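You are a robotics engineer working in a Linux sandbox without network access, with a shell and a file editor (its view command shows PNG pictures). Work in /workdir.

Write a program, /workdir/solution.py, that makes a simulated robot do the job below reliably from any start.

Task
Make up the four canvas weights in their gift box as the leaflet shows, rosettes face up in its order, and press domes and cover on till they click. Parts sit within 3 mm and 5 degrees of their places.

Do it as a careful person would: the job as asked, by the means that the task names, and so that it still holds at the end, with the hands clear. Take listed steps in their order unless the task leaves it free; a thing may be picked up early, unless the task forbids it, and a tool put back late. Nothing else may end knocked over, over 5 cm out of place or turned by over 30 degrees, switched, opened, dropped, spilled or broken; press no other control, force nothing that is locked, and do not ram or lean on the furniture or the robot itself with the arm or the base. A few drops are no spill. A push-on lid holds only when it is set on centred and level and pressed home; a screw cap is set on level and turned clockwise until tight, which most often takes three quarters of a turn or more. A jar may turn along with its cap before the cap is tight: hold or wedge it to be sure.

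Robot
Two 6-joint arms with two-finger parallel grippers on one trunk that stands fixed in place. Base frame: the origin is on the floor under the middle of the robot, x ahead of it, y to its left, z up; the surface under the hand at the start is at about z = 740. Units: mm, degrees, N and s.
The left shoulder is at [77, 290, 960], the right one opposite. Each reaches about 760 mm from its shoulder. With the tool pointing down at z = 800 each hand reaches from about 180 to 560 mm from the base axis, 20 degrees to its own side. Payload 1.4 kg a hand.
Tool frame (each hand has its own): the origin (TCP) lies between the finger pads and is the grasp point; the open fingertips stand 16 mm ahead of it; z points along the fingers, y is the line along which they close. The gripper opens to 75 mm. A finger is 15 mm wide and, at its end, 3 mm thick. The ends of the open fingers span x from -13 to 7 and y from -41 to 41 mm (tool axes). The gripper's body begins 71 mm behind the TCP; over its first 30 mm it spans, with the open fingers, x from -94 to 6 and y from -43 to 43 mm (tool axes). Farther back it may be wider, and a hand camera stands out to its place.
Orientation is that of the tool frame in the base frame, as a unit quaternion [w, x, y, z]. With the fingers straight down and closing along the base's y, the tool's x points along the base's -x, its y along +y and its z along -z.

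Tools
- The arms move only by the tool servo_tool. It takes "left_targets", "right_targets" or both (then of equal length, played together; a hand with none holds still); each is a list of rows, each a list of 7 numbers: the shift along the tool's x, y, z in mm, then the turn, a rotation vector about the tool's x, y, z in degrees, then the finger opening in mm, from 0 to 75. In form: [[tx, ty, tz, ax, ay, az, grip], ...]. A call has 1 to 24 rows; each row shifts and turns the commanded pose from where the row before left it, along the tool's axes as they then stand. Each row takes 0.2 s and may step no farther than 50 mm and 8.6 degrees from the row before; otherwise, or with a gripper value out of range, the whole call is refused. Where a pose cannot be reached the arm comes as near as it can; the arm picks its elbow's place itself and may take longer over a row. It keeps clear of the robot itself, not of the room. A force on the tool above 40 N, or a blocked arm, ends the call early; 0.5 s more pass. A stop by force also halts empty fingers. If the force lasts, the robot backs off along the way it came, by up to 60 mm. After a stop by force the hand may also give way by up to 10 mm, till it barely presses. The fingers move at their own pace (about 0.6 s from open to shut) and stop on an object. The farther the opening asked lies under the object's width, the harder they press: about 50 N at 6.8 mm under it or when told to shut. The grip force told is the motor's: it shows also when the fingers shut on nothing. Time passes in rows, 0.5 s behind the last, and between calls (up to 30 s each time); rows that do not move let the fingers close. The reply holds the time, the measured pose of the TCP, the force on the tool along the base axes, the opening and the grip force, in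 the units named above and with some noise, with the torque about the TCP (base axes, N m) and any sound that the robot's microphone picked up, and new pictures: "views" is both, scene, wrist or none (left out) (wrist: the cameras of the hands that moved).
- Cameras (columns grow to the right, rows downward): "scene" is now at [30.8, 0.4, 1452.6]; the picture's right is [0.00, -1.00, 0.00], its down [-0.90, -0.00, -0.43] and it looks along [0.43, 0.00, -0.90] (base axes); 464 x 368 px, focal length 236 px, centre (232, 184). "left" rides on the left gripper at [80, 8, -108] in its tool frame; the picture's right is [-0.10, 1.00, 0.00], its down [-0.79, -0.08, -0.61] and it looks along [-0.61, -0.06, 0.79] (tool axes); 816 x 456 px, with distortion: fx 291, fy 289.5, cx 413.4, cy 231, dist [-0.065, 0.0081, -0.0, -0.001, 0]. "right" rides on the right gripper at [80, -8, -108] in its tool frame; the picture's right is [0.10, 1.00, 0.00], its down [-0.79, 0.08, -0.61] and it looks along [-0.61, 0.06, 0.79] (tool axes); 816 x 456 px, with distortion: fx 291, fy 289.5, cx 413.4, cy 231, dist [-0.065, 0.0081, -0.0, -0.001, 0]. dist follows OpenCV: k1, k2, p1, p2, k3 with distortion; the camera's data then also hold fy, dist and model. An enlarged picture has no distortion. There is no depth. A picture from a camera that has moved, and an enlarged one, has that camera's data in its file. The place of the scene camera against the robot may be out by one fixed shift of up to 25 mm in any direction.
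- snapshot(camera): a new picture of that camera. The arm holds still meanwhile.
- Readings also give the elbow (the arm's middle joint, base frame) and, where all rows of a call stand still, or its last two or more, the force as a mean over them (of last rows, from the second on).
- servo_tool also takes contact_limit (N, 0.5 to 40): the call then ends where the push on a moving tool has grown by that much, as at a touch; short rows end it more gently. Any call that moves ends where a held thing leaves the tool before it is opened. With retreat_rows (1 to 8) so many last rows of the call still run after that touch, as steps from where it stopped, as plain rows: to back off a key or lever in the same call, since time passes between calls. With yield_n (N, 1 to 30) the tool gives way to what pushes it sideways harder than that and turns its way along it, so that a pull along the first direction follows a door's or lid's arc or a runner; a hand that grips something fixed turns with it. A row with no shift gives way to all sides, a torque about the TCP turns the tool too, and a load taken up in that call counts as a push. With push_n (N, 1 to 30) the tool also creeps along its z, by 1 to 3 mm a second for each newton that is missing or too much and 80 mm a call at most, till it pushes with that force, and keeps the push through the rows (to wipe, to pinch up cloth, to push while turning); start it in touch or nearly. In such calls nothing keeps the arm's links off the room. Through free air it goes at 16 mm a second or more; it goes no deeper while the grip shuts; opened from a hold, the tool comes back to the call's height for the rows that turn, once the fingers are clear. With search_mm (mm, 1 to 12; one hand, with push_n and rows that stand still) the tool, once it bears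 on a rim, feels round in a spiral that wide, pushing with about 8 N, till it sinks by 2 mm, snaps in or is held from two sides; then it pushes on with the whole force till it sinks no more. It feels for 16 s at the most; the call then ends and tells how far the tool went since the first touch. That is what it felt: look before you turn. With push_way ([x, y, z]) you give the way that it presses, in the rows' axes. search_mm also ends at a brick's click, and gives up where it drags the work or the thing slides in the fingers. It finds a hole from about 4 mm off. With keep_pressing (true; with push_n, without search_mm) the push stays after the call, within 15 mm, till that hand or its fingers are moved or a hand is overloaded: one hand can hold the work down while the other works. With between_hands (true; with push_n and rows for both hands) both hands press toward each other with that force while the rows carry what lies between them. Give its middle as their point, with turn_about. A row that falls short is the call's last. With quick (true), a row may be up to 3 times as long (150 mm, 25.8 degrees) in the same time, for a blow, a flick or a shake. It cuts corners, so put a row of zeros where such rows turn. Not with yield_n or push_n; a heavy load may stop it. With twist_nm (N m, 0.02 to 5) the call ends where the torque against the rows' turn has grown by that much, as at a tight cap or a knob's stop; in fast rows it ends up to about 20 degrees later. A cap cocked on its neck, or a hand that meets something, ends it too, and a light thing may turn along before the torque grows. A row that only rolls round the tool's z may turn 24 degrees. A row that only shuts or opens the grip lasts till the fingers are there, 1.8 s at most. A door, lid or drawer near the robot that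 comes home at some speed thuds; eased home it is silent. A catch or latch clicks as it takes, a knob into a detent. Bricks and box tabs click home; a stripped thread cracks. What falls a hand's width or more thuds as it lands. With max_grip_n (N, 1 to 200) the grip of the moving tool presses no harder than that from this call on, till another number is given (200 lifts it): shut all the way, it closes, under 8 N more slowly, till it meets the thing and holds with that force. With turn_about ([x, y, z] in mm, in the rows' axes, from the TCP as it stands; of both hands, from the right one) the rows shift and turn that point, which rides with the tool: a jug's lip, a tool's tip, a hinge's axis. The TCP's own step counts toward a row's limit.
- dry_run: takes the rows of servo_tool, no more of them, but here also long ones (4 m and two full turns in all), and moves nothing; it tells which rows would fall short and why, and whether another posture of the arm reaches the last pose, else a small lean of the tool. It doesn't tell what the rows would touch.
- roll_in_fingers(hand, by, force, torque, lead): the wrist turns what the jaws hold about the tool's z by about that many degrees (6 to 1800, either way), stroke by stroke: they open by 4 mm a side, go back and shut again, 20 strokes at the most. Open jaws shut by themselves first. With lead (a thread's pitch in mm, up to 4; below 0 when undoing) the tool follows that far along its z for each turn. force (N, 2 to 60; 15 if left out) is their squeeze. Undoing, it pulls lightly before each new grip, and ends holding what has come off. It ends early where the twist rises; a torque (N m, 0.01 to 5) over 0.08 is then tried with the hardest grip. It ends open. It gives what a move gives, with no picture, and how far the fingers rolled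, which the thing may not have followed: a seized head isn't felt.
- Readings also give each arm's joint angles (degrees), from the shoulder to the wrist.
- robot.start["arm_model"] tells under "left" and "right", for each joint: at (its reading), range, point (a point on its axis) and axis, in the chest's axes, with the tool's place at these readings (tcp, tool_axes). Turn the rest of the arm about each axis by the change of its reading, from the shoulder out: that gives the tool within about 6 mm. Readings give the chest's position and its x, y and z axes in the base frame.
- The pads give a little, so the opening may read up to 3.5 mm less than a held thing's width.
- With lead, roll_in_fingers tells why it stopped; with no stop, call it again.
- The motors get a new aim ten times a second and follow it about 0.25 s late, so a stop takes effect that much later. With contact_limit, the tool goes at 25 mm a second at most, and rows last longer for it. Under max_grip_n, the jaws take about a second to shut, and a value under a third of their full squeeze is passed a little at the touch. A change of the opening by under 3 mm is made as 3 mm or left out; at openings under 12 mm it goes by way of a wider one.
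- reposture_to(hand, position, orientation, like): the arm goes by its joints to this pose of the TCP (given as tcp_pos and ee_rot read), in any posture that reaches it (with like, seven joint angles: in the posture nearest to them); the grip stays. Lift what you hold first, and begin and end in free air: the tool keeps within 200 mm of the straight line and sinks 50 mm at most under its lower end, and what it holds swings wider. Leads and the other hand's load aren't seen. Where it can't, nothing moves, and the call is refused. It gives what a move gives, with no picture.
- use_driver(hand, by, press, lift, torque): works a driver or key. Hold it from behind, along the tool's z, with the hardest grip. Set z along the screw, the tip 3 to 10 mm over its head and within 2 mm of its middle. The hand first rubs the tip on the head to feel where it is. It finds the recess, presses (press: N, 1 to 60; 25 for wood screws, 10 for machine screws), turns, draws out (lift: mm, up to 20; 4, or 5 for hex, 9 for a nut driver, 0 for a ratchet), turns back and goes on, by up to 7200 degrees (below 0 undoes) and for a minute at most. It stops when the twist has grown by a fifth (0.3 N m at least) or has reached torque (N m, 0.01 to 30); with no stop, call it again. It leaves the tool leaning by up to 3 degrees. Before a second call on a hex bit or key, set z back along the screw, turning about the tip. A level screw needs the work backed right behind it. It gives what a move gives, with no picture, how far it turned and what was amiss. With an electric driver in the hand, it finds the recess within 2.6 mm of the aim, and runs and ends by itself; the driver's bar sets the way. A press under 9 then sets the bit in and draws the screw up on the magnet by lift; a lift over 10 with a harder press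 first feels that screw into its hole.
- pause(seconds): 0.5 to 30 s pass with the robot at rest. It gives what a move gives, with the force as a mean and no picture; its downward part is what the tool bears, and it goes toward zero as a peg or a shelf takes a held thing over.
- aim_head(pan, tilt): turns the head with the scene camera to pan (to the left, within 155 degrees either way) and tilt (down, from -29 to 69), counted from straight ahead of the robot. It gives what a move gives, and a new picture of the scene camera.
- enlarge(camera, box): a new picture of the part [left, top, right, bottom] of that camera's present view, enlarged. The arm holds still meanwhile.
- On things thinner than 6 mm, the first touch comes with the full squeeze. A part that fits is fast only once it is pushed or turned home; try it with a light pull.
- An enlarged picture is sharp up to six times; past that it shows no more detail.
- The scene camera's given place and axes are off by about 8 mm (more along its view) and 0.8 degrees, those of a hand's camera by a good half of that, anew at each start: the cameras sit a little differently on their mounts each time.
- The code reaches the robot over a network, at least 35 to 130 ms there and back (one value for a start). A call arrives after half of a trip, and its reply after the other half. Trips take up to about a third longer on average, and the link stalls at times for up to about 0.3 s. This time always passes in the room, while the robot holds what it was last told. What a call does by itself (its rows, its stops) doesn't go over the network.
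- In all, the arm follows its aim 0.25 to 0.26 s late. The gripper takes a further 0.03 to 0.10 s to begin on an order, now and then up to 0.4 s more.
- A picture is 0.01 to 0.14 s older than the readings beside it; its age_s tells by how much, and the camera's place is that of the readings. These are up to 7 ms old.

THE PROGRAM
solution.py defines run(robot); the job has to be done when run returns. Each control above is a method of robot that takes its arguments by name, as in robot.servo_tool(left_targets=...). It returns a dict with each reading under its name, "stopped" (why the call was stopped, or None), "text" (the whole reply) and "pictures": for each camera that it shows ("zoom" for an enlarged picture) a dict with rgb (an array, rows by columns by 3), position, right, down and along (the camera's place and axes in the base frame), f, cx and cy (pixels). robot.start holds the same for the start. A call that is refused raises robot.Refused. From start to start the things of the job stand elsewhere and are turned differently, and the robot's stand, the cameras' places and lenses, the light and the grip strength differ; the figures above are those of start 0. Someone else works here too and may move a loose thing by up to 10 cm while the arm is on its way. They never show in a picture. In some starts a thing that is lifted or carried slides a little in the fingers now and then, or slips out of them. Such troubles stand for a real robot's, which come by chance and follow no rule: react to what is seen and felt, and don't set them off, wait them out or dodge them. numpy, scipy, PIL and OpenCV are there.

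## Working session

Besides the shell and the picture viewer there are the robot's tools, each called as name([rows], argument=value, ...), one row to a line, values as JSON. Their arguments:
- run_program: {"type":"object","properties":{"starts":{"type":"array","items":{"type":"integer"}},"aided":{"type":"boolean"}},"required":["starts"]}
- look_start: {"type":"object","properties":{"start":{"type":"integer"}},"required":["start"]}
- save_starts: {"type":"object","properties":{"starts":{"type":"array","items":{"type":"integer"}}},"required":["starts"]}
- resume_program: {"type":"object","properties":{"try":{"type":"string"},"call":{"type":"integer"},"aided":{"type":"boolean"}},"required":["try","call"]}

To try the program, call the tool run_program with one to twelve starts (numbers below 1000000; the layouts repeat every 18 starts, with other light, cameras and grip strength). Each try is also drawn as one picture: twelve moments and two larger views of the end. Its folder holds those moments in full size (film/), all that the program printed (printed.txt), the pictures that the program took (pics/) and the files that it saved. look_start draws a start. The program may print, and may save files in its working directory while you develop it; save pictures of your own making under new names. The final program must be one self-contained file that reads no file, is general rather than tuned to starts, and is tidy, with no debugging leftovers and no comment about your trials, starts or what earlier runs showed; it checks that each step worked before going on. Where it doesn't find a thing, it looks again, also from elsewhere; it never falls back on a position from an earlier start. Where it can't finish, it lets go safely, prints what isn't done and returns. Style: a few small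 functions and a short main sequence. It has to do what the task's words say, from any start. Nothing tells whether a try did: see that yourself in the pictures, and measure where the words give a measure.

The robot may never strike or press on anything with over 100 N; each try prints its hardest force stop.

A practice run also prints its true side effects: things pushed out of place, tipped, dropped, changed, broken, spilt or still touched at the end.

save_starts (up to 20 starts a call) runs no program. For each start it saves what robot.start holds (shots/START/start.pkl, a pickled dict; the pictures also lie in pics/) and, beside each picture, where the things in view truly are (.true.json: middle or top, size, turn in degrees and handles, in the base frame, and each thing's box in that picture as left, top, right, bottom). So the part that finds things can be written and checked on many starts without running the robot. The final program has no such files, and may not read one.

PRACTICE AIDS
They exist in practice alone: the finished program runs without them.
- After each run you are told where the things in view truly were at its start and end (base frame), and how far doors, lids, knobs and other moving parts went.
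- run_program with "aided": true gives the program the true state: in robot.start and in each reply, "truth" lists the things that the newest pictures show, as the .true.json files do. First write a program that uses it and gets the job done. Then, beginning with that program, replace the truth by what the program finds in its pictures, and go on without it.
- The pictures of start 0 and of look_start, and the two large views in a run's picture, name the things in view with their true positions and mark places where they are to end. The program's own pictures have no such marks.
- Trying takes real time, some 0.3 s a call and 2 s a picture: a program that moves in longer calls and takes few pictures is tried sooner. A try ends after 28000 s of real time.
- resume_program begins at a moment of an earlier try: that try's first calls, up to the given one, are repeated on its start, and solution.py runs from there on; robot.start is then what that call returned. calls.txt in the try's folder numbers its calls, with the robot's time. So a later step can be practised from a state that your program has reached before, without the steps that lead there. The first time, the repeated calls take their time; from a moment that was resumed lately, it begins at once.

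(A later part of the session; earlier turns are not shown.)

View /tmp/m.jpg

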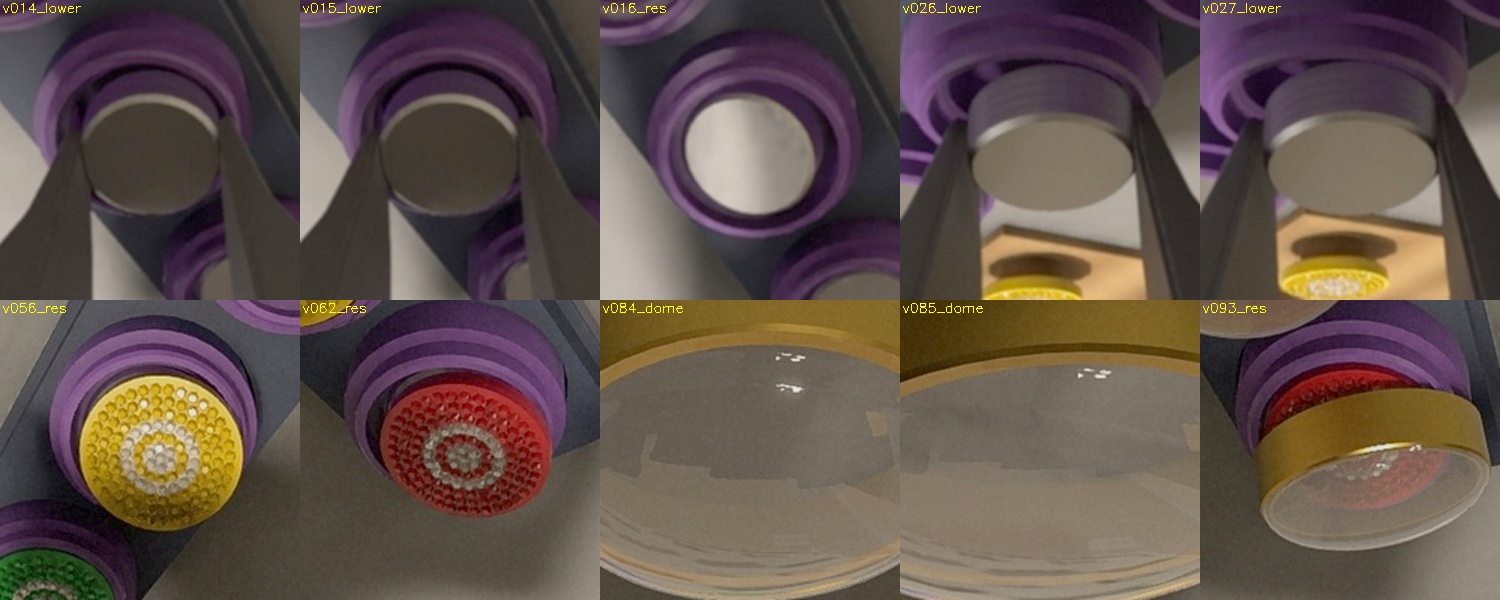

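```bash
cd /workdir; cat build.sh; wc -l src/*.py xdev.py
```

```text
#!/bin/bash
cd /workdir; cat src/*.py "$@" > solution.py; python3 -c "import ast;ast.parse(open('/workdir/solution.py').read())"
   81 src/a_geometry.py
   71 src/b_shapes.py
  143 src/c_views.py
  244 src/d_arm.py
   91 src/e_find.py
  167 src/f_table.py
  386 src/g_job.py
   40 xdev.py
 1223 total
```

```bash
cd /workdir; cat src/a_geometry.py src/b_shapes.py src/c_views.py
```

```text
"""Makes up four canvas weights in their gift box: shells, slugs, rosette discs, domes, cover.

The head camera finds the parts. The hand cameras calibrate the arms on the box and measure each
part before it is gripped, in the fingers and in its place. Units: mm, degrees, N.
"""
from collections import namedtuple
from itertools import product

import cv2
import numpy as np
from numpy.linalg import inv, norm
from scipy.ndimage import gaussian_filter1d
from scipy.optimize import least_squares
from scipy.spatial.transform import Rotation

TABLE = 740.0
UP = np.array([0.0, 0.0, 1.0])


class Trouble(Exception):
    """A step did not work."""


# ---------------------------------------------------------------- poses

def pose(shift=(0, 0, 0), turn=(0, 0, 0)):
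    """The 4 x 4 matrix of a shift and a rotation vector."""
    T = np.eye(4)
    T[:3, :3] = cv2.Rodrigues(np.radians(np.array(turn, float)))[0]
    T[:3, 3] = shift
    return T


def twist(T):
    """Shift and rotation vector of a pose, as six numbers."""
    return np.r_[T[:3, 3], Rotation.from_matrix(T[:3, :3]).as_rotvec(degrees=True)]


def apply(T, points):
    return np.asarray(points, float) @ T[:3, :3].T + T[:3, 3]


def heading(azimuth):
    return np.array([np.cos(np.radians(azimuth)), np.sin(np.radians(azimuth)), 0.0])


def azimuth_of(vector):
    return np.degrees(np.arctan2(vector[1], vector[0]))


def lean_of(T):
    return np.degrees(np.arccos(np.clip(T[2, 2], -1, 1)))


def level(T, z=None):
    """The same pose without its lean."""
    return pose([T[0, 3], T[1, 3], T[2, 3] if z is None else z], UP * azimuth_of(T[:3, 0]))


def hand_pose(tip, azimuth, tilt, side=0):
    """Fingertips at tip, the camera looking along azimuth, the fingers leaning that way by tilt and to its left by side."""
    return pose(tip, UP * azimuth) @ pose(turn=(side, 0, 0)) @ pose(turn=(0, 180 - tilt, 0))


def raised(T, by):
    return pose(UP * by) @ T


def between(A, B, share):
    step = twist(inv(A) @ B) * share
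    return A @ pose(step[:3], step[3:])


def variations(reach, step):
    """Poses on a grid round the identity; reach and step are each a shift and a rotation vector."""
    spans = [np.arange(-round(r / s), round(r / s) + 1) * s for r, s in zip(reach, np.broadcast_to(step, 6))]
    shifts = np.array(list(product(*spans[:3])))
    poses = np.array([pose(turn=turn) for turn in product(*spans[3:])])[:, None].repeat(len(shifts), 1)
    poses[:, :, :3, 3] = shifts
    return poses.reshape(-1, 4, 4)


# ---------------------------------------------------------------- shapes

def circle(radius, z, x=0.0):
    angle = np.arange(60) * np.pi / 30
    out = np.c_[np.cos(angle), np.sin(angle), 0 * angle]
    return np.c_[radius * out + [x, 0, z], np.cross(UP, out)]


def path(corners, spacing=3.0):
    """Points and tangents along straight lines through the corners."""
    pieces = []
    for a, b in zip(np.array(corners[:-1], float), np.array(corners[1:], float)):
        count = int(np.ceil(norm(b - a) / spacing))
        share = (np.arange(count)[:, None] + 0.5) / count
        pieces.append(np.c_[a + share * (b - a), np.tile((b - a) / norm(b - a), (count, 1))])
    return np.vstack(pieces)


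def rectangle(length, width, z):
    return path([(x * length / 2, y * width / 2, z) for x, y in ((-1, -1), (1, -1), (1, 1), (-1, 1), (-1, -1))])


class Shape:
    """The sharp edges of a thing and a test for points inside it. The origin is the middle of its foot."""

    def __init__(self, edges, inside=None):
        edges = np.vstack(edges)
        self.points, self.tangents = edges[:, :3], edges[:, 3:]
        self.inside = inside or (lambda X: np.zeros(X.shape[:-1], bool))


def turned(corners, rings):
    """A round thing from its corners (radius, z) and solid rings (inner, outer, foot, top)."""
    def inside(X):
        r, z = np.hypot(X[..., 0], X[..., 1]), X[..., 2]
        return np.any([(r >= a) & (r < b) & (z > foot) & (z < top) for a, b, foot, top in rings], axis=0)
    return Shape([circle(*corner) for corner in corners], inside)


def joined(parts):
    """One shape of several (shape, place)."""
    edges = [np.c_[apply(T, shape.points), shape.tangents @ T[:3, :3].T] for shape, T in parts]
    return Shape(edges, lambda X: np.any([shape.inside(apply(inv(T), X)) for shape, T in parts], axis=0))


def inside_box(X):
    x, y, z = abs(X[..., 0]), abs(X[..., 1]), X[..., 2]
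    pocket = (np.hypot(abs(x - 56) - 28, y) < 24.4) & (z > 10)
    return ((x < 118) & (y < 30) & (z < 8) | (x < 113.6) & (y < 27.2) & (z < 16)) & ~pocket


def finger_outline(opening):
    outline = np.array([(-24.2, 0, -21.5), (-5.2, 0, -0.3), (5.1, 0, 0), (5.4, 2.8, 0.5), (5.8, 6.8, -23.1)])
    return Shape([path((outline + [0, opening / 2, 0]) * [1, side, 1], 1.0) for side in (-1, 1)])


POCKETS = (-84, -28, 28, 84)
COLOURS = ("red", "yellow", "green", "blue")
BOX = Shape([rectangle(236, 60, 0), rectangle(236, 60, 8), rectangle(227.2, 54.4, 8), rectangle(227.2, 54.4, 16)]
            + [circle(r, z, x) for x in POCKETS for r, z in ((24.4, 16), (24.4, 10), (12, 10))], inside_box)
SHELL = turned([(24, 0), (24, 15), (21.2, 15), (21.2, 19.2), (20.4, 20), (18.9, 20), (18.9, 15), (16.5, 15)],
               [(0, 24, 0, 4), (15.5, 24, 4, 14), (16.5, 24, 14, 15), (18.9, 21.2, 15, 19.2), (18.9, 20.4, 19, 20)])
SLUG = turned([(14, 12), (15, 11), (15, 1)], [(0, 15, 1, 11), (0, 14, 0, 12)])
DISC = turned([(18.5, 0), (18.5, 4)], [(0, 18.5, 0, 4)])
DOME = turned([(24, 0), (24, 11.8), (21.6, 11.8), (21.6, 0)], [(21.6, 24, 0, 11.8)])

COVER_SIZE = (232.4, 60.0, 40.9)
COVER = Shape([rectangle(*COVER_SIZE[:2], z) for z in (0, 3.2, COVER_SIZE[2] - 3.2, COVER_SIZE[2])])
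LEAFLET = Shape([path([(45, -210, 96), (0, -210, 0), (0, 210, 0), (45, 210, 96)], 6)])


# ---------------------------------------------------------------- pictures

# Ranges of hue (degrees), saturation and brightness (the table's is 1).
TINTS = {"red": (340, 372, 0.5, 1, 0.15, 9), "yellow": (38, 66, 0.5, 1, 0.3, 9), "green": (90, 165, 0.4, 1, 0.12, 9),
         "blue": (205, 240, 0.6, 1, 0.2, 9), "purple": (250, 305, 0.35, 1, 0.04, 9), "gold": (22, 60, 0.25, 1, 0.15, 1.2),
         "navy": (205, 250, 0.2, 0.62, 0.08, 0.9), "grey": (0, 360, 0, 0.2, 0.3, 9), "pale": (0, 360, 0, 0.42, 0.4, 9)}


def camera_pose(picture):
    T = pose(picture["position"])
    T[:3, :3] = Rotation.from_matrix(np.c_[picture["right"], picture["down"], picture["along"]]).as_matrix()
    return T


class View:
    """A picture with its camera's pose; free marks the pixels that the fingers do not hide."""

    def __init__(self, picture, correction=np.eye(4), white=None):
        self.image, self.white = picture["rgb"].astype(np.float32), white
        self.T = correction @ camera_pose(picture)
        self.focal = np.array([picture["f"], picture.get("fy", picture["f"])])
        self.centre = np.array([picture["cx"], picture["cy"]])
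        self.barrel = picture.get("dist", (0, 0))[:2]
        self.size = np.array(self.image.shape[1::-1])
        self.free = np.ones(self.image.shape[:2], np.float32)

    def project(self, points):
        X = apply(inv(self.T), points)
        xy = X[..., :2] / np.maximum(X[..., 2:], 1)
        r2 = np.minimum((xy ** 2).sum(-1, keepdims=True), 4)
        return xy * (1 + self.barrel[0] * r2 + self.barrel[1] * r2 ** 2) * self.focal + self.centre

    def scale(self, point):
        """Pixels per millimetre at a point."""
        return self.focal[0] / norm(point - self.T[:3, 3])

    def frame(self, points):
        """The box, within the picture, that holds these points."""
        pixels = self.project(points)
        low = np.clip(pixels.min(0), 0, self.size - 24)
        return [int(v) for v in np.r_[low, np.clip(pixels.max(0), low + 24, self.size)]]

    def table_colour(self):
        colours = self.image[self.free > 0]
        return np.median(colours[colours.sum(1) >= np.median(colours.sum(1))], axis=0)

    def tint(self, name):
        """Marks the pixels of this tint."""
        first, last, dull, rich, dark, bright = TINTS[name]
        white = self.table_colour() if self.white is None else self.white
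        hue, saturation, value = cv2.split(cv2.cvtColor(np.float32(self.image / white), cv2.COLOR_RGB2HSV))
        return self.free * (((hue - first) % 360 <= last - first) & (saturation >= dull) & (saturation <= rich)
                            & (value >= dark) & (value <= bright))

    def tinted(self, name, points):
        """The share of these points that show this tint."""
        pixels = self.project(points)[None]
        return sample(self.tint(name), pixels).sum() / max(sample(self.free, pixels).sum(), 0.4 * len(points))

    def edge_offsets(self, pixels, normals, reach):
        """How far along each normal the nearest clear edge lies, and how clear it is (0 to 1)."""
        steps = np.arange(-reach - 3, reach + 3.01, 0.5)
        lines = pixels[:, None] + steps[:, None] * normals[:, None]
        profile = sum(sample(self.image, lines + aside * normals[:, None, ::-1] * [-1, 1]) for aside in (-1.5, 0, 1.5)) / 3
        slope = 2 * norm(gaussian_filter1d(profile, 2, axis=1, order=1), axis=2) / (profile.mean((1, 2))[:, None] + 25)
        peak = (slope >= np.roll(slope, 1, 1)) & (slope > np.roll(slope, -1, 1)) & (abs(steps) <= reach) & (slope > 0.015)
        clear = peak * np.tanh(slope / 0.06)
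        best = (clear * np.exp(-(steps / reach) ** 2)).argmax(1).clip(1, len(steps) - 2)
        a, b, c = (slope[np.arange(len(best)), best + k] for k in (-1, 0, 1))
        offsets = steps[best] + 0.25 * (a - c) / np.minimum(a - 2 * b + c, -1e-6)
        return offsets.clip(-reach, reach), clear[np.arange(len(best)), best]


def sample(image, pixels):
    return cv2.remap(image, pixels.astype(np.float32), None, cv2.INTER_LINEAR, borderMode=cv2.BORDER_CONSTANT)


def edge_field(image, blur):
    """Each pixel's edge direction as a vector of twice its angle, of length 0 (flat) to 1 (clear edge)."""
    smooth = cv2.GaussianBlur(image, (0, 0), 0.8)
    light = 8 * (smooth.mean(2, keepdims=True) + 25)
    gx, gy = cv2.Sobel(smooth, -1, 1, 0) / light, cv2.Sobel(smooth, -1, 0, 1) / light
    field = np.dstack([(gx * gx - gy * gy).sum(2), (2 * gx * gy).sum(2)])
    field /= (gx * gx + gy * gy).sum(2, keepdims=True) + 0.04 ** 2
    return cv2.GaussianBlur(field, (0, 0), blur)


def doubled(normals):
    return np.stack([normals[..., 0] ** 2 - normals[..., 1] ** 2, 2 * normals[..., 0] * normals[..., 1]], -1)


def outline(view, shape, T, others=()):
    """The shape's edge points that the view shows, with their pixels and normals."""
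    points = apply(T, shape.points)
    toward = view.T[:3, 3] - points
    steps = np.r_[0.3, np.arange(1, 20, 0.7), np.arange(20, 90, 1.5)]
    rays = points[:, None] + toward[:, None] / norm(toward, axis=1)[:, None, None] * steps[:, None]
    pixels = view.project(points)
    shown = (sample(view.free, pixels[None])[0] > 0.99) & ((pixels > 5) & (pixels < view.size - 6)).all(1)
    for other, place in [(shape, T), *others]:
        shown &= ~other.inside(apply(inv(place), rays)).any(1)
    along = view.project(apply(T, shape.points + 0.1 * shape.tangents)) - pixels
    normals = along[:, ::-1] * [1, -1] / (norm(along, axis=1)[:, None] + 1e-9)
    return shape.points[shown], pixels[shown], normals[shown]


def align(view, shape, poses, others=(), step=1.0):
    """Of these poses, which lie step apart, the one whose edges lie best on the picture's."""
    T = poses[len(poses) // 2]
    points, _, normals = outline(view, shape, T, others)
    if len(points) < 12:
        return T
    keep = slice(None, None, len(points) // 150 + 1)
    field = edge_field(view.image, 0.4 * step * view.scale(T[:3, 3])) * view.free[..., None]
    scores = []
    for some in np.array_split(poses, len(poses) // 4000 + 1):
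        placed = points[keep] @ some[:, :3, :3].transpose(0, 2, 1) + some[:, None, :3, 3]
        scores.append((sample(field, view.project(placed)) * doubled(normals[keep])).sum((1, 2)))
    return poses[np.concatenate(scores).argmax()]


def fit(view, shape, T, spread, others=(), reaches=(1.5, 1, 0.7, 0.5), prior=None):
    """Refines T on the picture's edges; spread says how far it may lie from the prior.
    Returns the pose and the share of the outline that the picture bears out."""
    prior = T if prior is None else prior
    support = 0.0
    for reach in reaches:
        points, pixels, normals = outline(view, shape, T, others)
        if len(points) < 12:
            return T, 0.0
        reach = max(2.0, reach * view.scale(T[:3, 3]))
        offsets, clear = view.edge_offsets(pixels, normals, reach)
        moved = [view.project(apply(T @ pose(step[:3], step[3:]), points)) for step in 0.01 * np.eye(6)]
        slopes = 100 * ((np.array(moved) - pixels) * normals).sum(2).T
        stiff, away, step = np.diag(1 / np.square(spread)), twist(inv(prior) @ T), np.zeros(6)
        for softness in (1, 0.5, 0.25, 0.2):
            weights = 0.5 * clear ** 2 / (1 + ((slopes @ step - offsets) / (softness * reach)) ** 2) ** 2
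            step = np.linalg.solve(slopes.T * weights @ slopes + stiff, slopes.T * weights @ offsets - stiff @ away)
        T = T @ pose(step[:3], step[3:])
        support = np.mean((abs(slopes @ step - offsets) < 1.0) & (clear > 0))
    return T, support
```

```bash
cd /workdir; cat src/d_arm.py
```

```text
# ---------------------------------------------------------------- arms

JOINTS = [0, 1, 3, 4, 5, 6]
TIP = pose((1, 0, 16))
CAMERA = np.array([79.0, 0.0, -124.0])
SLACK = np.array([0.35, 0.75, 0.5, 0.3, 0.45, 0.45])
GIVE = np.array([0.75, 0.85, 0.75, 3.8, 5.0, 5.0])
FINGER_PARTS = ([(-6, 0, 1), (6, 0, 1), (6, 3.5, 1), (-32, 0, -29), (8, 0, -29), (8, 8.5, -29)],
                [(-32, 0, -29), (8, 0, -29), (8, 8.5, -29), (-75, 0, -80), (15, 0, -80), (15, 45, -80)])


class Arm:
    """One arm. Poses are those of the fingertips, corrected for the errors of the joint readings."""

    def __init__(self, robot, side):
        self.robot, self.side, self.sign = robot, side, 1 if side == "left" else -1
        model, chest = robot.start["arm_model"][side], pose(robot.start["chest position"])
        chest[:3, :3] = np.transpose(robot.start["chest axes"])
        self.zero, self.limits = np.array(model["at"])[JOINTS], np.array(model["range"])[JOINTS]
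        self.pivots = apply(chest, model["point"])[JOINTS]
        self.axes = np.array([axis / norm(axis) for axis in np.array(model["axis"])[JOINTS] @ chest[:3, :3].T])
        self.tool = chest @ pose(model["tcp"], Rotation.from_matrix(np.transpose(model["tool_axes"])).as_rotvec(degrees=True))
        self.offsets, self.stand, self.mount = np.zeros(6), np.eye(4), np.eye(4)
        self.snaps = 0
        self.take(robot.start)
        self.command, self.opening = self.read, 75
        self.lens, self.white = robot.start["pictures"][side], None
        self.lens_to_tool = inv(self.read)

    def take(self, reply):
        """Keeps the readings of a reply."""
        self.reply = reply
        self.snaps += any(word in str(reply.get("heard")) for word in ("snap", "click"))
        if extra(reply): note(**extra(reply))  #D
        self.read = pose(reply[self.side + "_tcp_pos"],
                         Rotation.from_quat(np.roll(reply[self.side + "_ee_rot"], -1)).as_rotvec(degrees=True))
        self.q = self.solve(self.read, np.array(reply[self.side + "_joint angles"])[JOINTS])[0]
        self.width, self.force = reply[self.side + "_grip_width"], np.array(reply[self.side + "_force"])

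    def chain(self, q):
        """The tool's pose at these joint angles, with the joints' pivots and axes."""
        T, pivots, axes = np.eye(4), [], []
        for pivot, axis, angle in zip(self.pivots, self.axes, q - self.zero):
            pivots.append(apply(T, pivot))
            axes.append(T[:3, :3] @ axis)
            step = pose(turn=axis * angle)
            step[:3, 3] = pivot - step[:3, :3] @ pivot
            T = T @ step
        return T @ self.tool, np.array(pivots), np.array(axes)

    def solve(self, goal, q):
        """The joint angles, from q on, that bring the tool nearest to goal, and by how much they miss it."""
        for _ in range(30):
            T, pivots, axes = self.chain(q)
            miss = np.r_[goal[:3, 3] - T[:3, 3], 200 * np.radians(twist(goal @ inv(T))[3:])]
            if norm(miss) < 0.02:
                break
            slopes = np.c_[np.cross(axes, T[:3, 3] - pivots), 200 * axes]
            step = np.degrees(slopes @ np.linalg.solve(slopes.T @ slopes + 25 * np.eye(6), miss))
            q = np.clip(q + step / max(1, abs(step).max() / 25), *self.limits.T)
        return q, norm(miss)

    def joints_for(self, goal, q=None):
        q, miss = self.solve(inv(self.stand) @ goal @ inv(TIP), (self.q if q is None else q) + self.offsets)
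        return q - self.offsets, miss

    def tip_at(self, q):
        return self.stand @ self.chain(q + self.offsets)[0] @ TIP

    @property
    def tip(self):
        return self.tip_at(self.q)

    def strain(self, goal):
        """How awkward it is to reach goal: 0 is easy, infinite is out of reach or against the robot itself."""
        shoulder = self.pivots[0, :2]
        radius = norm(goal[:2, 3] - shoulder)
        outward = (goal[:2, 3] - shoulder) / radius
        tilt = np.degrees(np.arcsin(-goal[2, 0]))
        aside = abs(goal[:2, 1] @ outward)
        nearest = 165 + (6 * tilt + 15 * aside if tilt >= 0 else 2 * tilt + 30 * aside)
        across = -self.sign * azimuth_of(outward)
        if not nearest < radius < 680 or across > 60 or norm(apply(goal, CAMERA)[:2] - shoulder) < 112:
            return np.inf
        q, miss = self.joints_for(goal, self.guess(goal))
        room = min((q - self.limits[:, 0]).min(), (self.limits[:, 1] - q).min())
        if miss > 0.3 or room < 4 or q[2] < 28:
            return np.inf
        return 0.15 * max(0, 60 - q[2]) + 0.3 * max(0, 12 - room) + 0.01 * abs(q[5])

    # ---- moving

    def play(self, postures, **options):
        """Commands the joints through these postures."""
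        rows = []
        for q in postures:
            goal = self.chain(q)[0]
            step = twist(inv(self.command) @ goal)
            count = int(max(norm(step[:3]) / 45, norm(step[3:]) / 8)) + 1
            for left in range(count, 0, -1):
                following = between(self.command, goal, 1 / left)
                rows.append([*map(float, twist(inv(self.command) @ following)), float(self.opening)])
                self.command = following
        for first in range(0, len(rows), 24):
            self.take(self.robot.servo_tool(**{self.side + "_targets": rows[first:first + 24]}, **options))
            reason = self.reply["stopped"] or next((key for key in self.reply if "out of reach" in key), None)
            if reason:
                self.command = self.read
                raise Trouble(f"the {self.side} arm stopped: {reason}")

    def glide(self, *goals, step=30, **options):
        """Moves along straight lines through the goals, leading each joint by the slack of its friction."""
        q, here, postures = self.q, self.tip, []
        lead = np.clip(self.solve(self.command, q)[0] - q, -SLACK, SLACK)
        for goal in goals:
            way = twist(inv(here) @ goal)
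            count = int(max(norm(way[:3]) / step, norm(way[3:]) / 7)) + 1
            for k in range(1, count + 1):
                following = self.joints_for(between(here, goal, k / count), q)[0]
                lead = np.clip(lead + (following - q) * SLACK / 0.06, -SLACK, SLACK)
                q = following
                postures.append(q + lead)
            here = goal
        self.play(postures, **options)

    def travel(self, goal, height):
        """Rises to height, swings over by the joints and comes down to goal."""
        ends = [T.copy() for T in (self.tip, goal)]
        for T in ends:
            T[2, 3] = max(T[2, 3], height)
        first = self.joints_for(ends[0])[0]
        last = self.joints_for(ends[1], self.guess(ends[1]))[0]
        way = [self.tip_at(q) for q in np.linspace(first, last, int(abs(last - first).max() / 6) + 2)]
        for T in way:
            T[2, 3] = max(T[2, 3], height)
        self.glide(*way, goal, step=40)

    def guess(self, goal):
        """A posture with the elbow up from which to solve for goal."""
        bearing = azimuth_of(goal[:3, 3] - self.pivots[0])
        roll = (azimuth_of(-goal[:3, 0]) - bearing + 180) % 360 - 180
        return np.clip([-bearing, 35, 75, 65, 90, roll], *self.limits.T)

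    def settle(self, goal, within=(1.0, 1.0), points=((0, 0, 0),)):
        """Goes to goal until these points of the hand lie within so much of their places (sideways, in height)."""
        for _ in range(10):
            miss = apply(goal, points) - apply(self.tip, points)
            sideways, height = norm(miss[:, :2], axis=1).max(), abs(miss[:, 2].mean())
            if sideways < within[0] and height < within[1]:
                return
            if max(sideways, height) > 5:
                self.glide(goal, step=8)
            else:
                self.nudge(apply(self.tip, points), np.r_[miss[:, :2].ravel(), miss[:, 2].mean() * (height > within[1] / 2)])

    def nudge(self, points, shifts):
        """Shifts points of the hand sideways and their middle in height, by elbow and wrist, which have the least play."""
        _, pivots, axes = self.chain(self.q + self.offsets)
        moves = np.radians(np.cross(axes[2:], points[:, None] - pivots[2:]))
        slopes = np.vstack([*moves[..., :2].transpose(0, 2, 1), moves[..., 2].mean(0)])
        first = self.solve(self.command, self.q)[0]
        last = first + np.r_[0, 0, np.linalg.solve(slopes.T @ slopes + 0.03 * np.eye(4), slopes.T @ shifts)]
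        self.play([(first + last) / 2, last])

    def lean_on(self, goals, force):
        """Commands the soft joints beyond these poses, so that the tips pass through them pushing down with this force."""
        q, postures = self.q, []
        for goal in goals:
            q = self.joints_for(goal, q)[0]
            T, pivots, axes = self.chain(q)
            torques = force * np.cross(axes, (T @ TIP)[:3, 3] - pivots) @ -UP / 1000
            postures.append(q + GIVE * torques + SLACK * np.clip(5 * torques, -1, 1))
        self.play(postures)

    def grip(self, opening, force=200):
        self.opening = opening
        self.take(self.robot.servo_tool(**{self.side + "_targets": [[0.0] * 6 + [float(opening)]]}, max_grip_n=force))

    def rise(self, by):
        self.glide(raised(self.tip, by), step=8)

    def park(self):
        goal = hand_pose((100, 560 * self.sign, 965), 80 * self.sign, 0)
        if norm(self.tip[:3, 3] - goal[:3, 3]) > 30:
            self.travel(goal, 900)

    # ---- seeing

    def correction(self, read, q):
        """From where a camera of this hand is said to be to where it is."""
        return self.tip_at(q) @ self.mount @ inv(read @ TIP)

    def look(self, points=None):
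        """A picture of the hand's camera, enlarged on these points."""
        correction = self.correction(self.read, self.q)
        if points is None:
            picture = self.robot.snapshot(camera=self.side)["pictures"][self.side]
        else:
            box = View(self.lens, correction @ self.read @ self.lens_to_tool).frame(points)
            picture = self.robot.enlarge(camera=self.side, box=box)["pictures"]["zoom"]
        view = View(picture, correction, self.white)
        for part, side in product(FINGER_PARTS, (-1, 1)):
            pixels = view.project(apply(self.tip, (np.array(part) + [0, self.width / 2, 0]) * [1, side, 1]))
            cv2.fillConvexPoly(view.free, cv2.convexHull(pixels.clip(-9000, 9000).astype(np.int32)), 0)
        return view

    def find_fingers(self):
        """Learns from the fingertips in its picture how the camera sits on the hand."""
        view = self.look(apply(self.tip, list(product((-14, 14), (-55, 55), (-25, 12)))))
        view.free[:] = 1
        fingers = finger_outline(self.width)
        seen = align(view, fingers, self.tip @ variations((12, 9, 14, 0, 0, 0), 1))
        seen, support = fit(view, fingers, seen, (5, 5, 5, 0.3, 0.3, 0.5))
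        if support > 0.6:
            self.mount = inv(seen) @ self.tip @ self.mount
        return support > 0.6

    def calibrate(self, sights, box, box_spread):
        """Fits joint offsets and stand so that all sights (joints, box as seen from the tips) show one level box."""
        def misses(x):
            self.offsets, self.stand = x[:6], pose(x[6:9], [*x[9:11], 0])
            found = box @ pose([*x[11:13], 0], UP * x[13])
            seen = [twist(inv(found) @ self.tip_at(q) @ T) / (1, 1, 1, 0.4, 0.25, 0.2) for q, T in sights]
            return np.r_[np.ravel(seen), x / (0.7, 0.7, 0.7, 4, 4, 4, 8, 8, 8, 0.7, 0.7, box_spread, box_spread, 5)]
        result = least_squares(misses, np.zeros(14), loss="soft_l1", f_scale=2)
        misses(result.x)
        return box @ pose([*result.x[11:13], 0], UP * result.x[13])


def hand_points(opening):
    """Points on the outside of a hand, in the frame of its fingertips."""
    sections = ((0, -5, 5, 3), (-8, -12, 6, 4), (-16, -20, 6, 6), (-24, -27, 7, 7), (-32, -34, 7, 10), (-45, -48, 8, 18), (-60, -65, 10, 28))
    fingers = [(x, side * (opening / 2 + y), z) for z, back, front, thick in sections
               for x in np.linspace(back, front, 6) for y in (0, thick) for side in (-1, 1)]
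    body = list(product((-96, -45, 12), (-55, 0, 55), (-87, -150, -240)))
    camera = CAMERA + np.array(list(product((-20, 0, 20), (-30, 0, 30), (-20, 20))))
    return np.vstack([fingers, body, camera])


def around(point, radius, below=0, above=20):
    """The corners of a block round a point."""
    return np.array(point) + list(product((-radius, radius), (-radius, radius), (-below, above)))
```

```bash
cd /workdir; cat src/e_find.py src/f_table.py
```

```text
# ---------------------------------------------------------------- finding things

class Map(View):
    """Views from one place, redrawn as seen straight down at a pixel a millimetre."""

    def __init__(self, views, low, high):
        x, y = np.meshgrid(np.arange(low[0], high[0]), np.arange(high[1], low[1], -1))
        self.ground = np.dstack([x, y, np.full(x.shape, TABLE)]).astype(np.float32)
        total, count = 0, 0
        for view in views:
            pixels = view.project(self.ground)
            shown = sample(view.free, pixels) > 0.99
            blurred = cv2.GaussianBlur(view.image, (0, 0), 0.35 * view.scale(self.ground.mean((0, 1))))
            total, count = total + sample(blurred, pixels) * shown[..., None], count + shown
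        eye = views[0].T[:3, 3]
        super().__init__(dict(rgb=total / np.maximum(count, 1)[..., None], position=eye, right=(1, 0, 0), down=(0, -1, 0),
                              along=(0, 0, -1), f=eye[2] - TABLE, cx=eye[0] - low[0], cy=high[1] - eye[1]))
        self.free = cv2.erode(np.float32(count > 0), np.ones((5, 5)))
        self.field = edge_field(self.image, 0.8) * self.free[..., None]
        self.white = self.table_colour() if views[0].white is None else views[0].white

    def layer(self, image, z):
        """An image of this map, for things at height z."""
        return sample(image, self.project(self.ground + np.float32(UP * z)))

    def share(self, name, inner, outer, z):
        """For each place, the share of a ring round it that has this tint."""
        r = np.hypot(*np.mgrid[-outer:outer + 1, -outer:outer + 1])
        ring = np.float32((r >= inner) & (r <= outer))
        tinted, shown = (cv2.filter2D(self.layer(mask, z), -1, ring / ring.sum(), borderType=0)
                         for mask in (self.tint(name), self.free))
        return tinted / np.maximum(shown, 0.6)

    def votes(self, shape, z=0.0, yaws=(0,), pitch=1):
        """For each place, how well the shape's edges are borne out there, and at which yaw."""
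        heights = np.round(shape.points[:, 2] / 2) * 2 if np.ptp(shape.points[:, 2]) < 50 else np.round(shape.points[:, 2] / 12) * 12
        layers = {h: cv2.blur(self.layer(self.field, z + h), (2 * pitch - 1,) * 2)[::pitch, ::pitch] for h in set(heights)}
        reach = int(norm(shape.points[:, :2], axis=1).max() / pitch) + 2
        scores = []
        for yaw in yaws:
            spin = pose(turn=UP * yaw)
            cells = np.round(apply(spin, shape.points)[:, :2] * [1, -1] / pitch).astype(int) + reach
            ways = doubled(apply(spin, shape.tangents)[:, 1::-1]) / len(cells)
            score = 0
            for (h, layer), part in product(layers.items(), (0, 1)):
                kernel = np.zeros((2 * reach + 1,) * 2, np.float32)
                np.add.at(kernel, tuple(cells[heights == h, ::-1].T), ways[heights == h, part])
                score = score + cv2.filter2D(layer[..., part], -1, kernel, borderType=0)
            scores.append(score)
        return [cv2.resize(np.float32(a), tuple(self.size), interpolation=cv2.INTER_NEAREST)
                for a in (np.max(scores, 0), np.array(yaws)[np.argmax(scores, 0)])]

    def peaks(self, score, least, z=0.0, yaws=None):
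        """(score, pose) of each peak of a score, best first."""
        score, found = score.copy(), []
        while score.max() > least and len(found) < 8:
            row, column = np.unravel_index(score.argmax(), score.shape)
            found.append((score.max(), pose(self.ground[row, column] + UP * z, UP * (0 if yaws is None else yaws[row, column]))))
            cv2.circle(score, (int(column), int(row)), 28, 0, -1)
        return found

    def local(self, T):
        """The map's places in the frame of T."""
        return apply(inv(level(T)), self.ground).transpose(2, 0, 1)


def find_round(chart, kind, z=0.0):
    """For each place on the chart, how much it looks like a round part whose foot is z above the table."""
    if kind == "shell":
        return chart.share("purple", 0, 23, z + 12)
    if kind == "slug":
        plain = np.minimum(chart.share("grey", 0, 12, z + 12), 1 - 4 * chart.share("gold", 16, 26, z + 6))
        return chart.votes(SLUG, z)[0] * np.clip(plain * 1.3, 0, 1)
    if kind == "dome":
        ring = chart.share("gold", 19, 26, z + 6) - chart.share("gold", 0, 13, z + 6) - chart.share("gold", 33, 38, z + 6)
        return chart.votes(DOME, z)[0].clip(0) * np.clip(ring * 3, 0, 1)
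    rim = chart.share(kind, 11, 18, z + 4) - chart.share(kind, 23, 27, z + 4) / 2
    return rim * np.clip(chart.share("pale", 0, 9, z + 5) * 6, 0, 1)


def find_box(chart):
    """The box's pose, its long axis either way round."""
    mask = cv2.morphologyEx(chart.layer(chart.tint("navy"), 12), cv2.MORPH_OPEN, np.ones((3, 3)))
    mask = cv2.morphologyEx(np.uint8(mask > 0.5), cv2.MORPH_CLOSE, np.ones((5, 5)))
    for contour in sorted(cv2.findContours(mask, cv2.RETR_EXTERNAL, cv2.CHAIN_APPROX_SIMPLE)[0], key=cv2.contourArea)[::-1]:
        (column, row), (length, width), angle = cv2.minAreaRect(contour)
        if 205 < max(length, width) < 270 and 45 < min(length, width) < 85:
            return pose(chart.ground[int(row), int(column)], UP * (-angle if length > width else 90 - angle))
    return None


# ---------------------------------------------------------------- what lies on the table

# grip, leeway: height of the fingertips above the foot and how far it may be out; seat: height of the foot
# in the box; rim: how far above its seat the foot meets the part below it; proud: how far it may seem to stand
# above its seat when it is in; least: lowest score that counts as a find.
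Kind = namedtuple("Kind", "shape radius height grip leeway seat rim proud least")
KINDS = {"shell": Kind(SHELL, 24, 20, 8.5, 1.5, 10, 6, 2, 0.75), "slug": Kind(SLUG, 15, 12, 6, 1.2, 14, 11, 3, 0.25),
         "dome": Kind(DOME, 24, 19, 4, 1.2, 25, 5, 3, 0.35),
         **{colour: Kind(DISC, 18.5, 6, 0.7, 0.7, 26, 4, 1.7, 0.7) for colour in COLOURS}}
Plan = namedtuple("Plan", "cost arm tilt azimuth")
TILTS = (0, 10, -12, 20, -24, 28, 35, 41)
STAND = 14.0
CARRY = TABLE + 62


class Part:
    def __init__(self, name, T):
        self.name, self.kind, self.T = name, KINDS[name], T


class Table:
    """Where the box, the cover, the leaflet and the loose parts are, and what is in the box."""

    def __init__(self, robot):
        self.robot = robot
        self.head = View(robot.aim_head(pan=0, tilt=60)["pictures"]["scene"])
        self.correction = np.eye(4)
        self.box = self.cover = self.leaflet = self.chart = None
        self.loose, self.placed = [], []

    def head_pictures(self):
        tiles = [np.array([x, y, TABLE]) + list(product((-165, 165), (-150, 150), (0, 20)))
                 for x in (310, 610) for y in (-405, -135, 135, 405)]
        return [self.robot.enlarge(camera="scene", box=self.head.frame(tile))["pictures"]["zoom"] for tile in tiles]

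    def head_chart(self, pictures):
        return Map([View(picture, self.correction) for picture in pictures], (150, -550), (790, 550))

    def assembly(self):
        """The box with all that is in it, as one shape."""
        return joined([(BOX, np.eye(4))] + [(part.kind.shape, part.T) for part in self.placed])

    def track_box(self, view, others=()):
        """Brings the box's pose up to date from a view in which it lies near where it was."""
        shape, spread = self.assembly(), (3, 3, 2, 0.4, 0.4, 1)
        T, support = fit(view, shape, self.box, spread, others, (2, 1.5, 1, 0.7, 0.5))
        if support < 0.6:
            T = align(view, shape, self.box @ variations((12, 12, 3.6, 0, 0, 4), (1.2, 1.2, 1.2, 1, 1, 1)), others, 1.2)
            T, support = fit(view, shape, T, spread, others)
        note(box=support, moved=(T - self.box)[:3, 3])  #D
        if support < 0.45:
            raise Trouble("the box is not where it was")
        self.box = T

    def track_shell(self, view, pocket, others):
        """Measures where the shell stands in its pocket, in which it has some play."""
        shell = self.shell_in(pocket)
        if shell:
            others = [*others, *((part.kind.shape, self.box @ part.T) for part in self.placed if part is not shell)]
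            T, support = fit(view, SHELL, self.box @ shell.T, (1, 1, 0.2, 0.2, 0.2, 0.01), others, (1.2, 0.8, 0.5))
            shift = (inv(self.box) @ T)[:2, 3] - (pocket, 0)
            note(shell=shift, s=support)  #D
            if support > 0.55 and norm(shift) < 2.5:
                shell.T[:2, 3] = shift + (pocket, 0)

    def find_leaflet(self, chart):
        score, yaws = chart.votes(LEAFLET, 0, np.arange(-30, 31, 2), 2)
        found = chart.peaks(score * (chart.ground[..., 0] > self.box[0, 3] + 60), 0.3, 0, yaws)
        self.leaflet = found[0][1] if found else None

    def off_leaflet(self, chart):
        if self.leaflet is None:
            return chart.free
        x, y, _ = chart.local(self.leaflet)
        return chart.free * ((x < -5) | (abs(y) > 225 + x / 3))

    def find_cover(self, chart):
        x, y, _ = chart.local(self.box)
        chart.field *= (self.off_leaflet(chart) * ((abs(x) > 125) | (abs(y) > 38)))[..., None]
        score, yaws = chart.votes(COVER, 0, np.arange(0, 180, 3), 2)
        found = chart.peaks(score, 0.33, 0, yaws)
        return found[0][1] if found else None

    def find_parts(self, chart):
        """The loose round parts that the chart shows."""
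        x, y, _ = chart.local(self.box)
        vacant = self.off_leaflet(chart) * ((abs(x) > 118) | (abs(y) > 30))
        parts = []
        for name in (*COLOURS, "shell", "dome", "slug"):
            z = STAND if name in COLOURS else 0
            score = find_round(chart, name, z) * vacant
            if name not in COLOURS:
                score *= chart.share("grey", 32, 38, 0) > 0.3
            for _, T in chart.peaks(score, KINDS[name].least, z)[:self.wanted(name)]:
                parts.append(Part(name, T))
                vacant *= np.hypot(*chart.local(T)[:2]) > KINDS[name].radius + 10
        return parts

    def clearance(self, points, without=()):
        """How far these points keep from the things on the table."""
        blocks = [(self.box, (118, 30), 0, 16)]
        blocks += [(self.box @ part.T, (0, 0), part.kind.radius, part.kind.height) for part in self.placed if part not in without]
        blocks += [(part.T, (0, 0), part.kind.radius, part.kind.height) for part in self.loose if part not in without]
        if self.cover is not None and "cover" not in without:
            blocks.append((self.cover, np.array(COVER_SIZE[:2]) / 2, 0, COVER_SIZE[2]))
        gaps = []
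        for T, half, radius, top in blocks:
            X = apply(inv(T), points)
            gaps.append(np.maximum(norm(np.maximum(abs(X[:, :2]) - half, 0), axis=1) - radius, 2 * (X[:, 2] - top) + 8).min())
        if self.leaflet is not None:
            x, y, z = apply(inv(self.leaflet), points).T
            gaps.append(np.maximum(0.4 * z - x, abs(y) - 225).min() - 5)
        return min(gaps, default=99)

    def cost(self, arm, goal, opening, without=()):
        """How awkward it is for the arm to come down to goal with its fingers so wide."""
        points = apply(goal, hand_points(opening))
        gap = self.clearance(points, without)
        if gap < 3 or points[-18:, 2].min() < TABLE + 15:
            return np.inf
        cost = arm.strain(goal) + 0.5 * max(0, 14 - gap)
        return cost if cost == np.inf or arm.strain(raised(goal, CARRY + 5 - goal[2, 3])) < np.inf else np.inf

    def grip_at(self, arm, tilt, kind, foot, without=()):
        """The easiest way for an arm at this tilt to have its fingers round a part whose foot is there."""
        hosts = [part for part in self.placed if norm((self.box @ part.T)[:2, 3] - foot[:2]) < 10]
        tip, opening = foot + UP * kind.grip, 2 * kind.radius + (9 if self.on_box(foot) else 18)
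        bearing = azimuth_of(tip - arm.pivots[0])
        cost, roll = min((self.cost(arm, hand_pose(tip, bearing + roll, tilt), opening, [*without, *hosts]), roll)
                         for roll in (-108, *range(-90, 91, 15), 108))
        return Plan(cost, arm, tilt, bearing + roll)

    def on_box(self, point):
        return (abs(apply(inv(self.box), point)[:2]) < (125, 40)).all()

    def plan(self, arms, part, foot=None, relay=np.inf):
        """The easiest grip of a part with which it can be carried to foot. One that takes it part of the way costs relay more."""
        best = Plan(np.inf, None, 0, 0)
        for tilt, arm in product(TILTS, arms):
            if best.cost < 0.1 * abs(tilt):
                break
            plan = self.grip_at(arm, tilt, part.kind, part.T[:3, 3], [part])
            cost = plan.cost + 0.1 * abs(tilt)
            if cost < best.cost and foot is not None:
                cost += min(relay, self.grip_at(arm, tilt, part.kind, foot, [part]).cost)
            if cost < best.cost:
                best = plan._replace(cost=cost)
        return best

    def free_spots(self):
        """Bare places on the table, nearest to the box first."""
        bare = self.chart.share("grey", 0, 45, 0)
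        spots = [np.array([x, y, TABLE]) for x, y in product(range(240, 541, 30), range(-240, 241, 30))]
        spots = [spot for spot in spots if sample(bare, self.chart.project(spot)[None, None]) > 0.95 and self.clearance(spot[None]) > 50]
        return sorted(spots, key=lambda spot: norm(spot - self.box[:3, 3]))

    def seat(self, name, pocket):
        """Where a part belongs, in the frame of the box: in the pocket, or on the shell that stands in it."""
        shell = self.shell_in(pocket)
        return pose((*(shell.T[:2, 3] if shell else (pocket, 0)), KINDS[name].seat))

    def shell_in(self, pocket):
        return next((part for part in self.placed if part.name == "shell" and abs(part.T[0, 3] - pocket) < 10), None)

    def wanted(self, name):
        return (1 if name in COLOURS else 4) - sum(part.name == name for part in self.placed)
```

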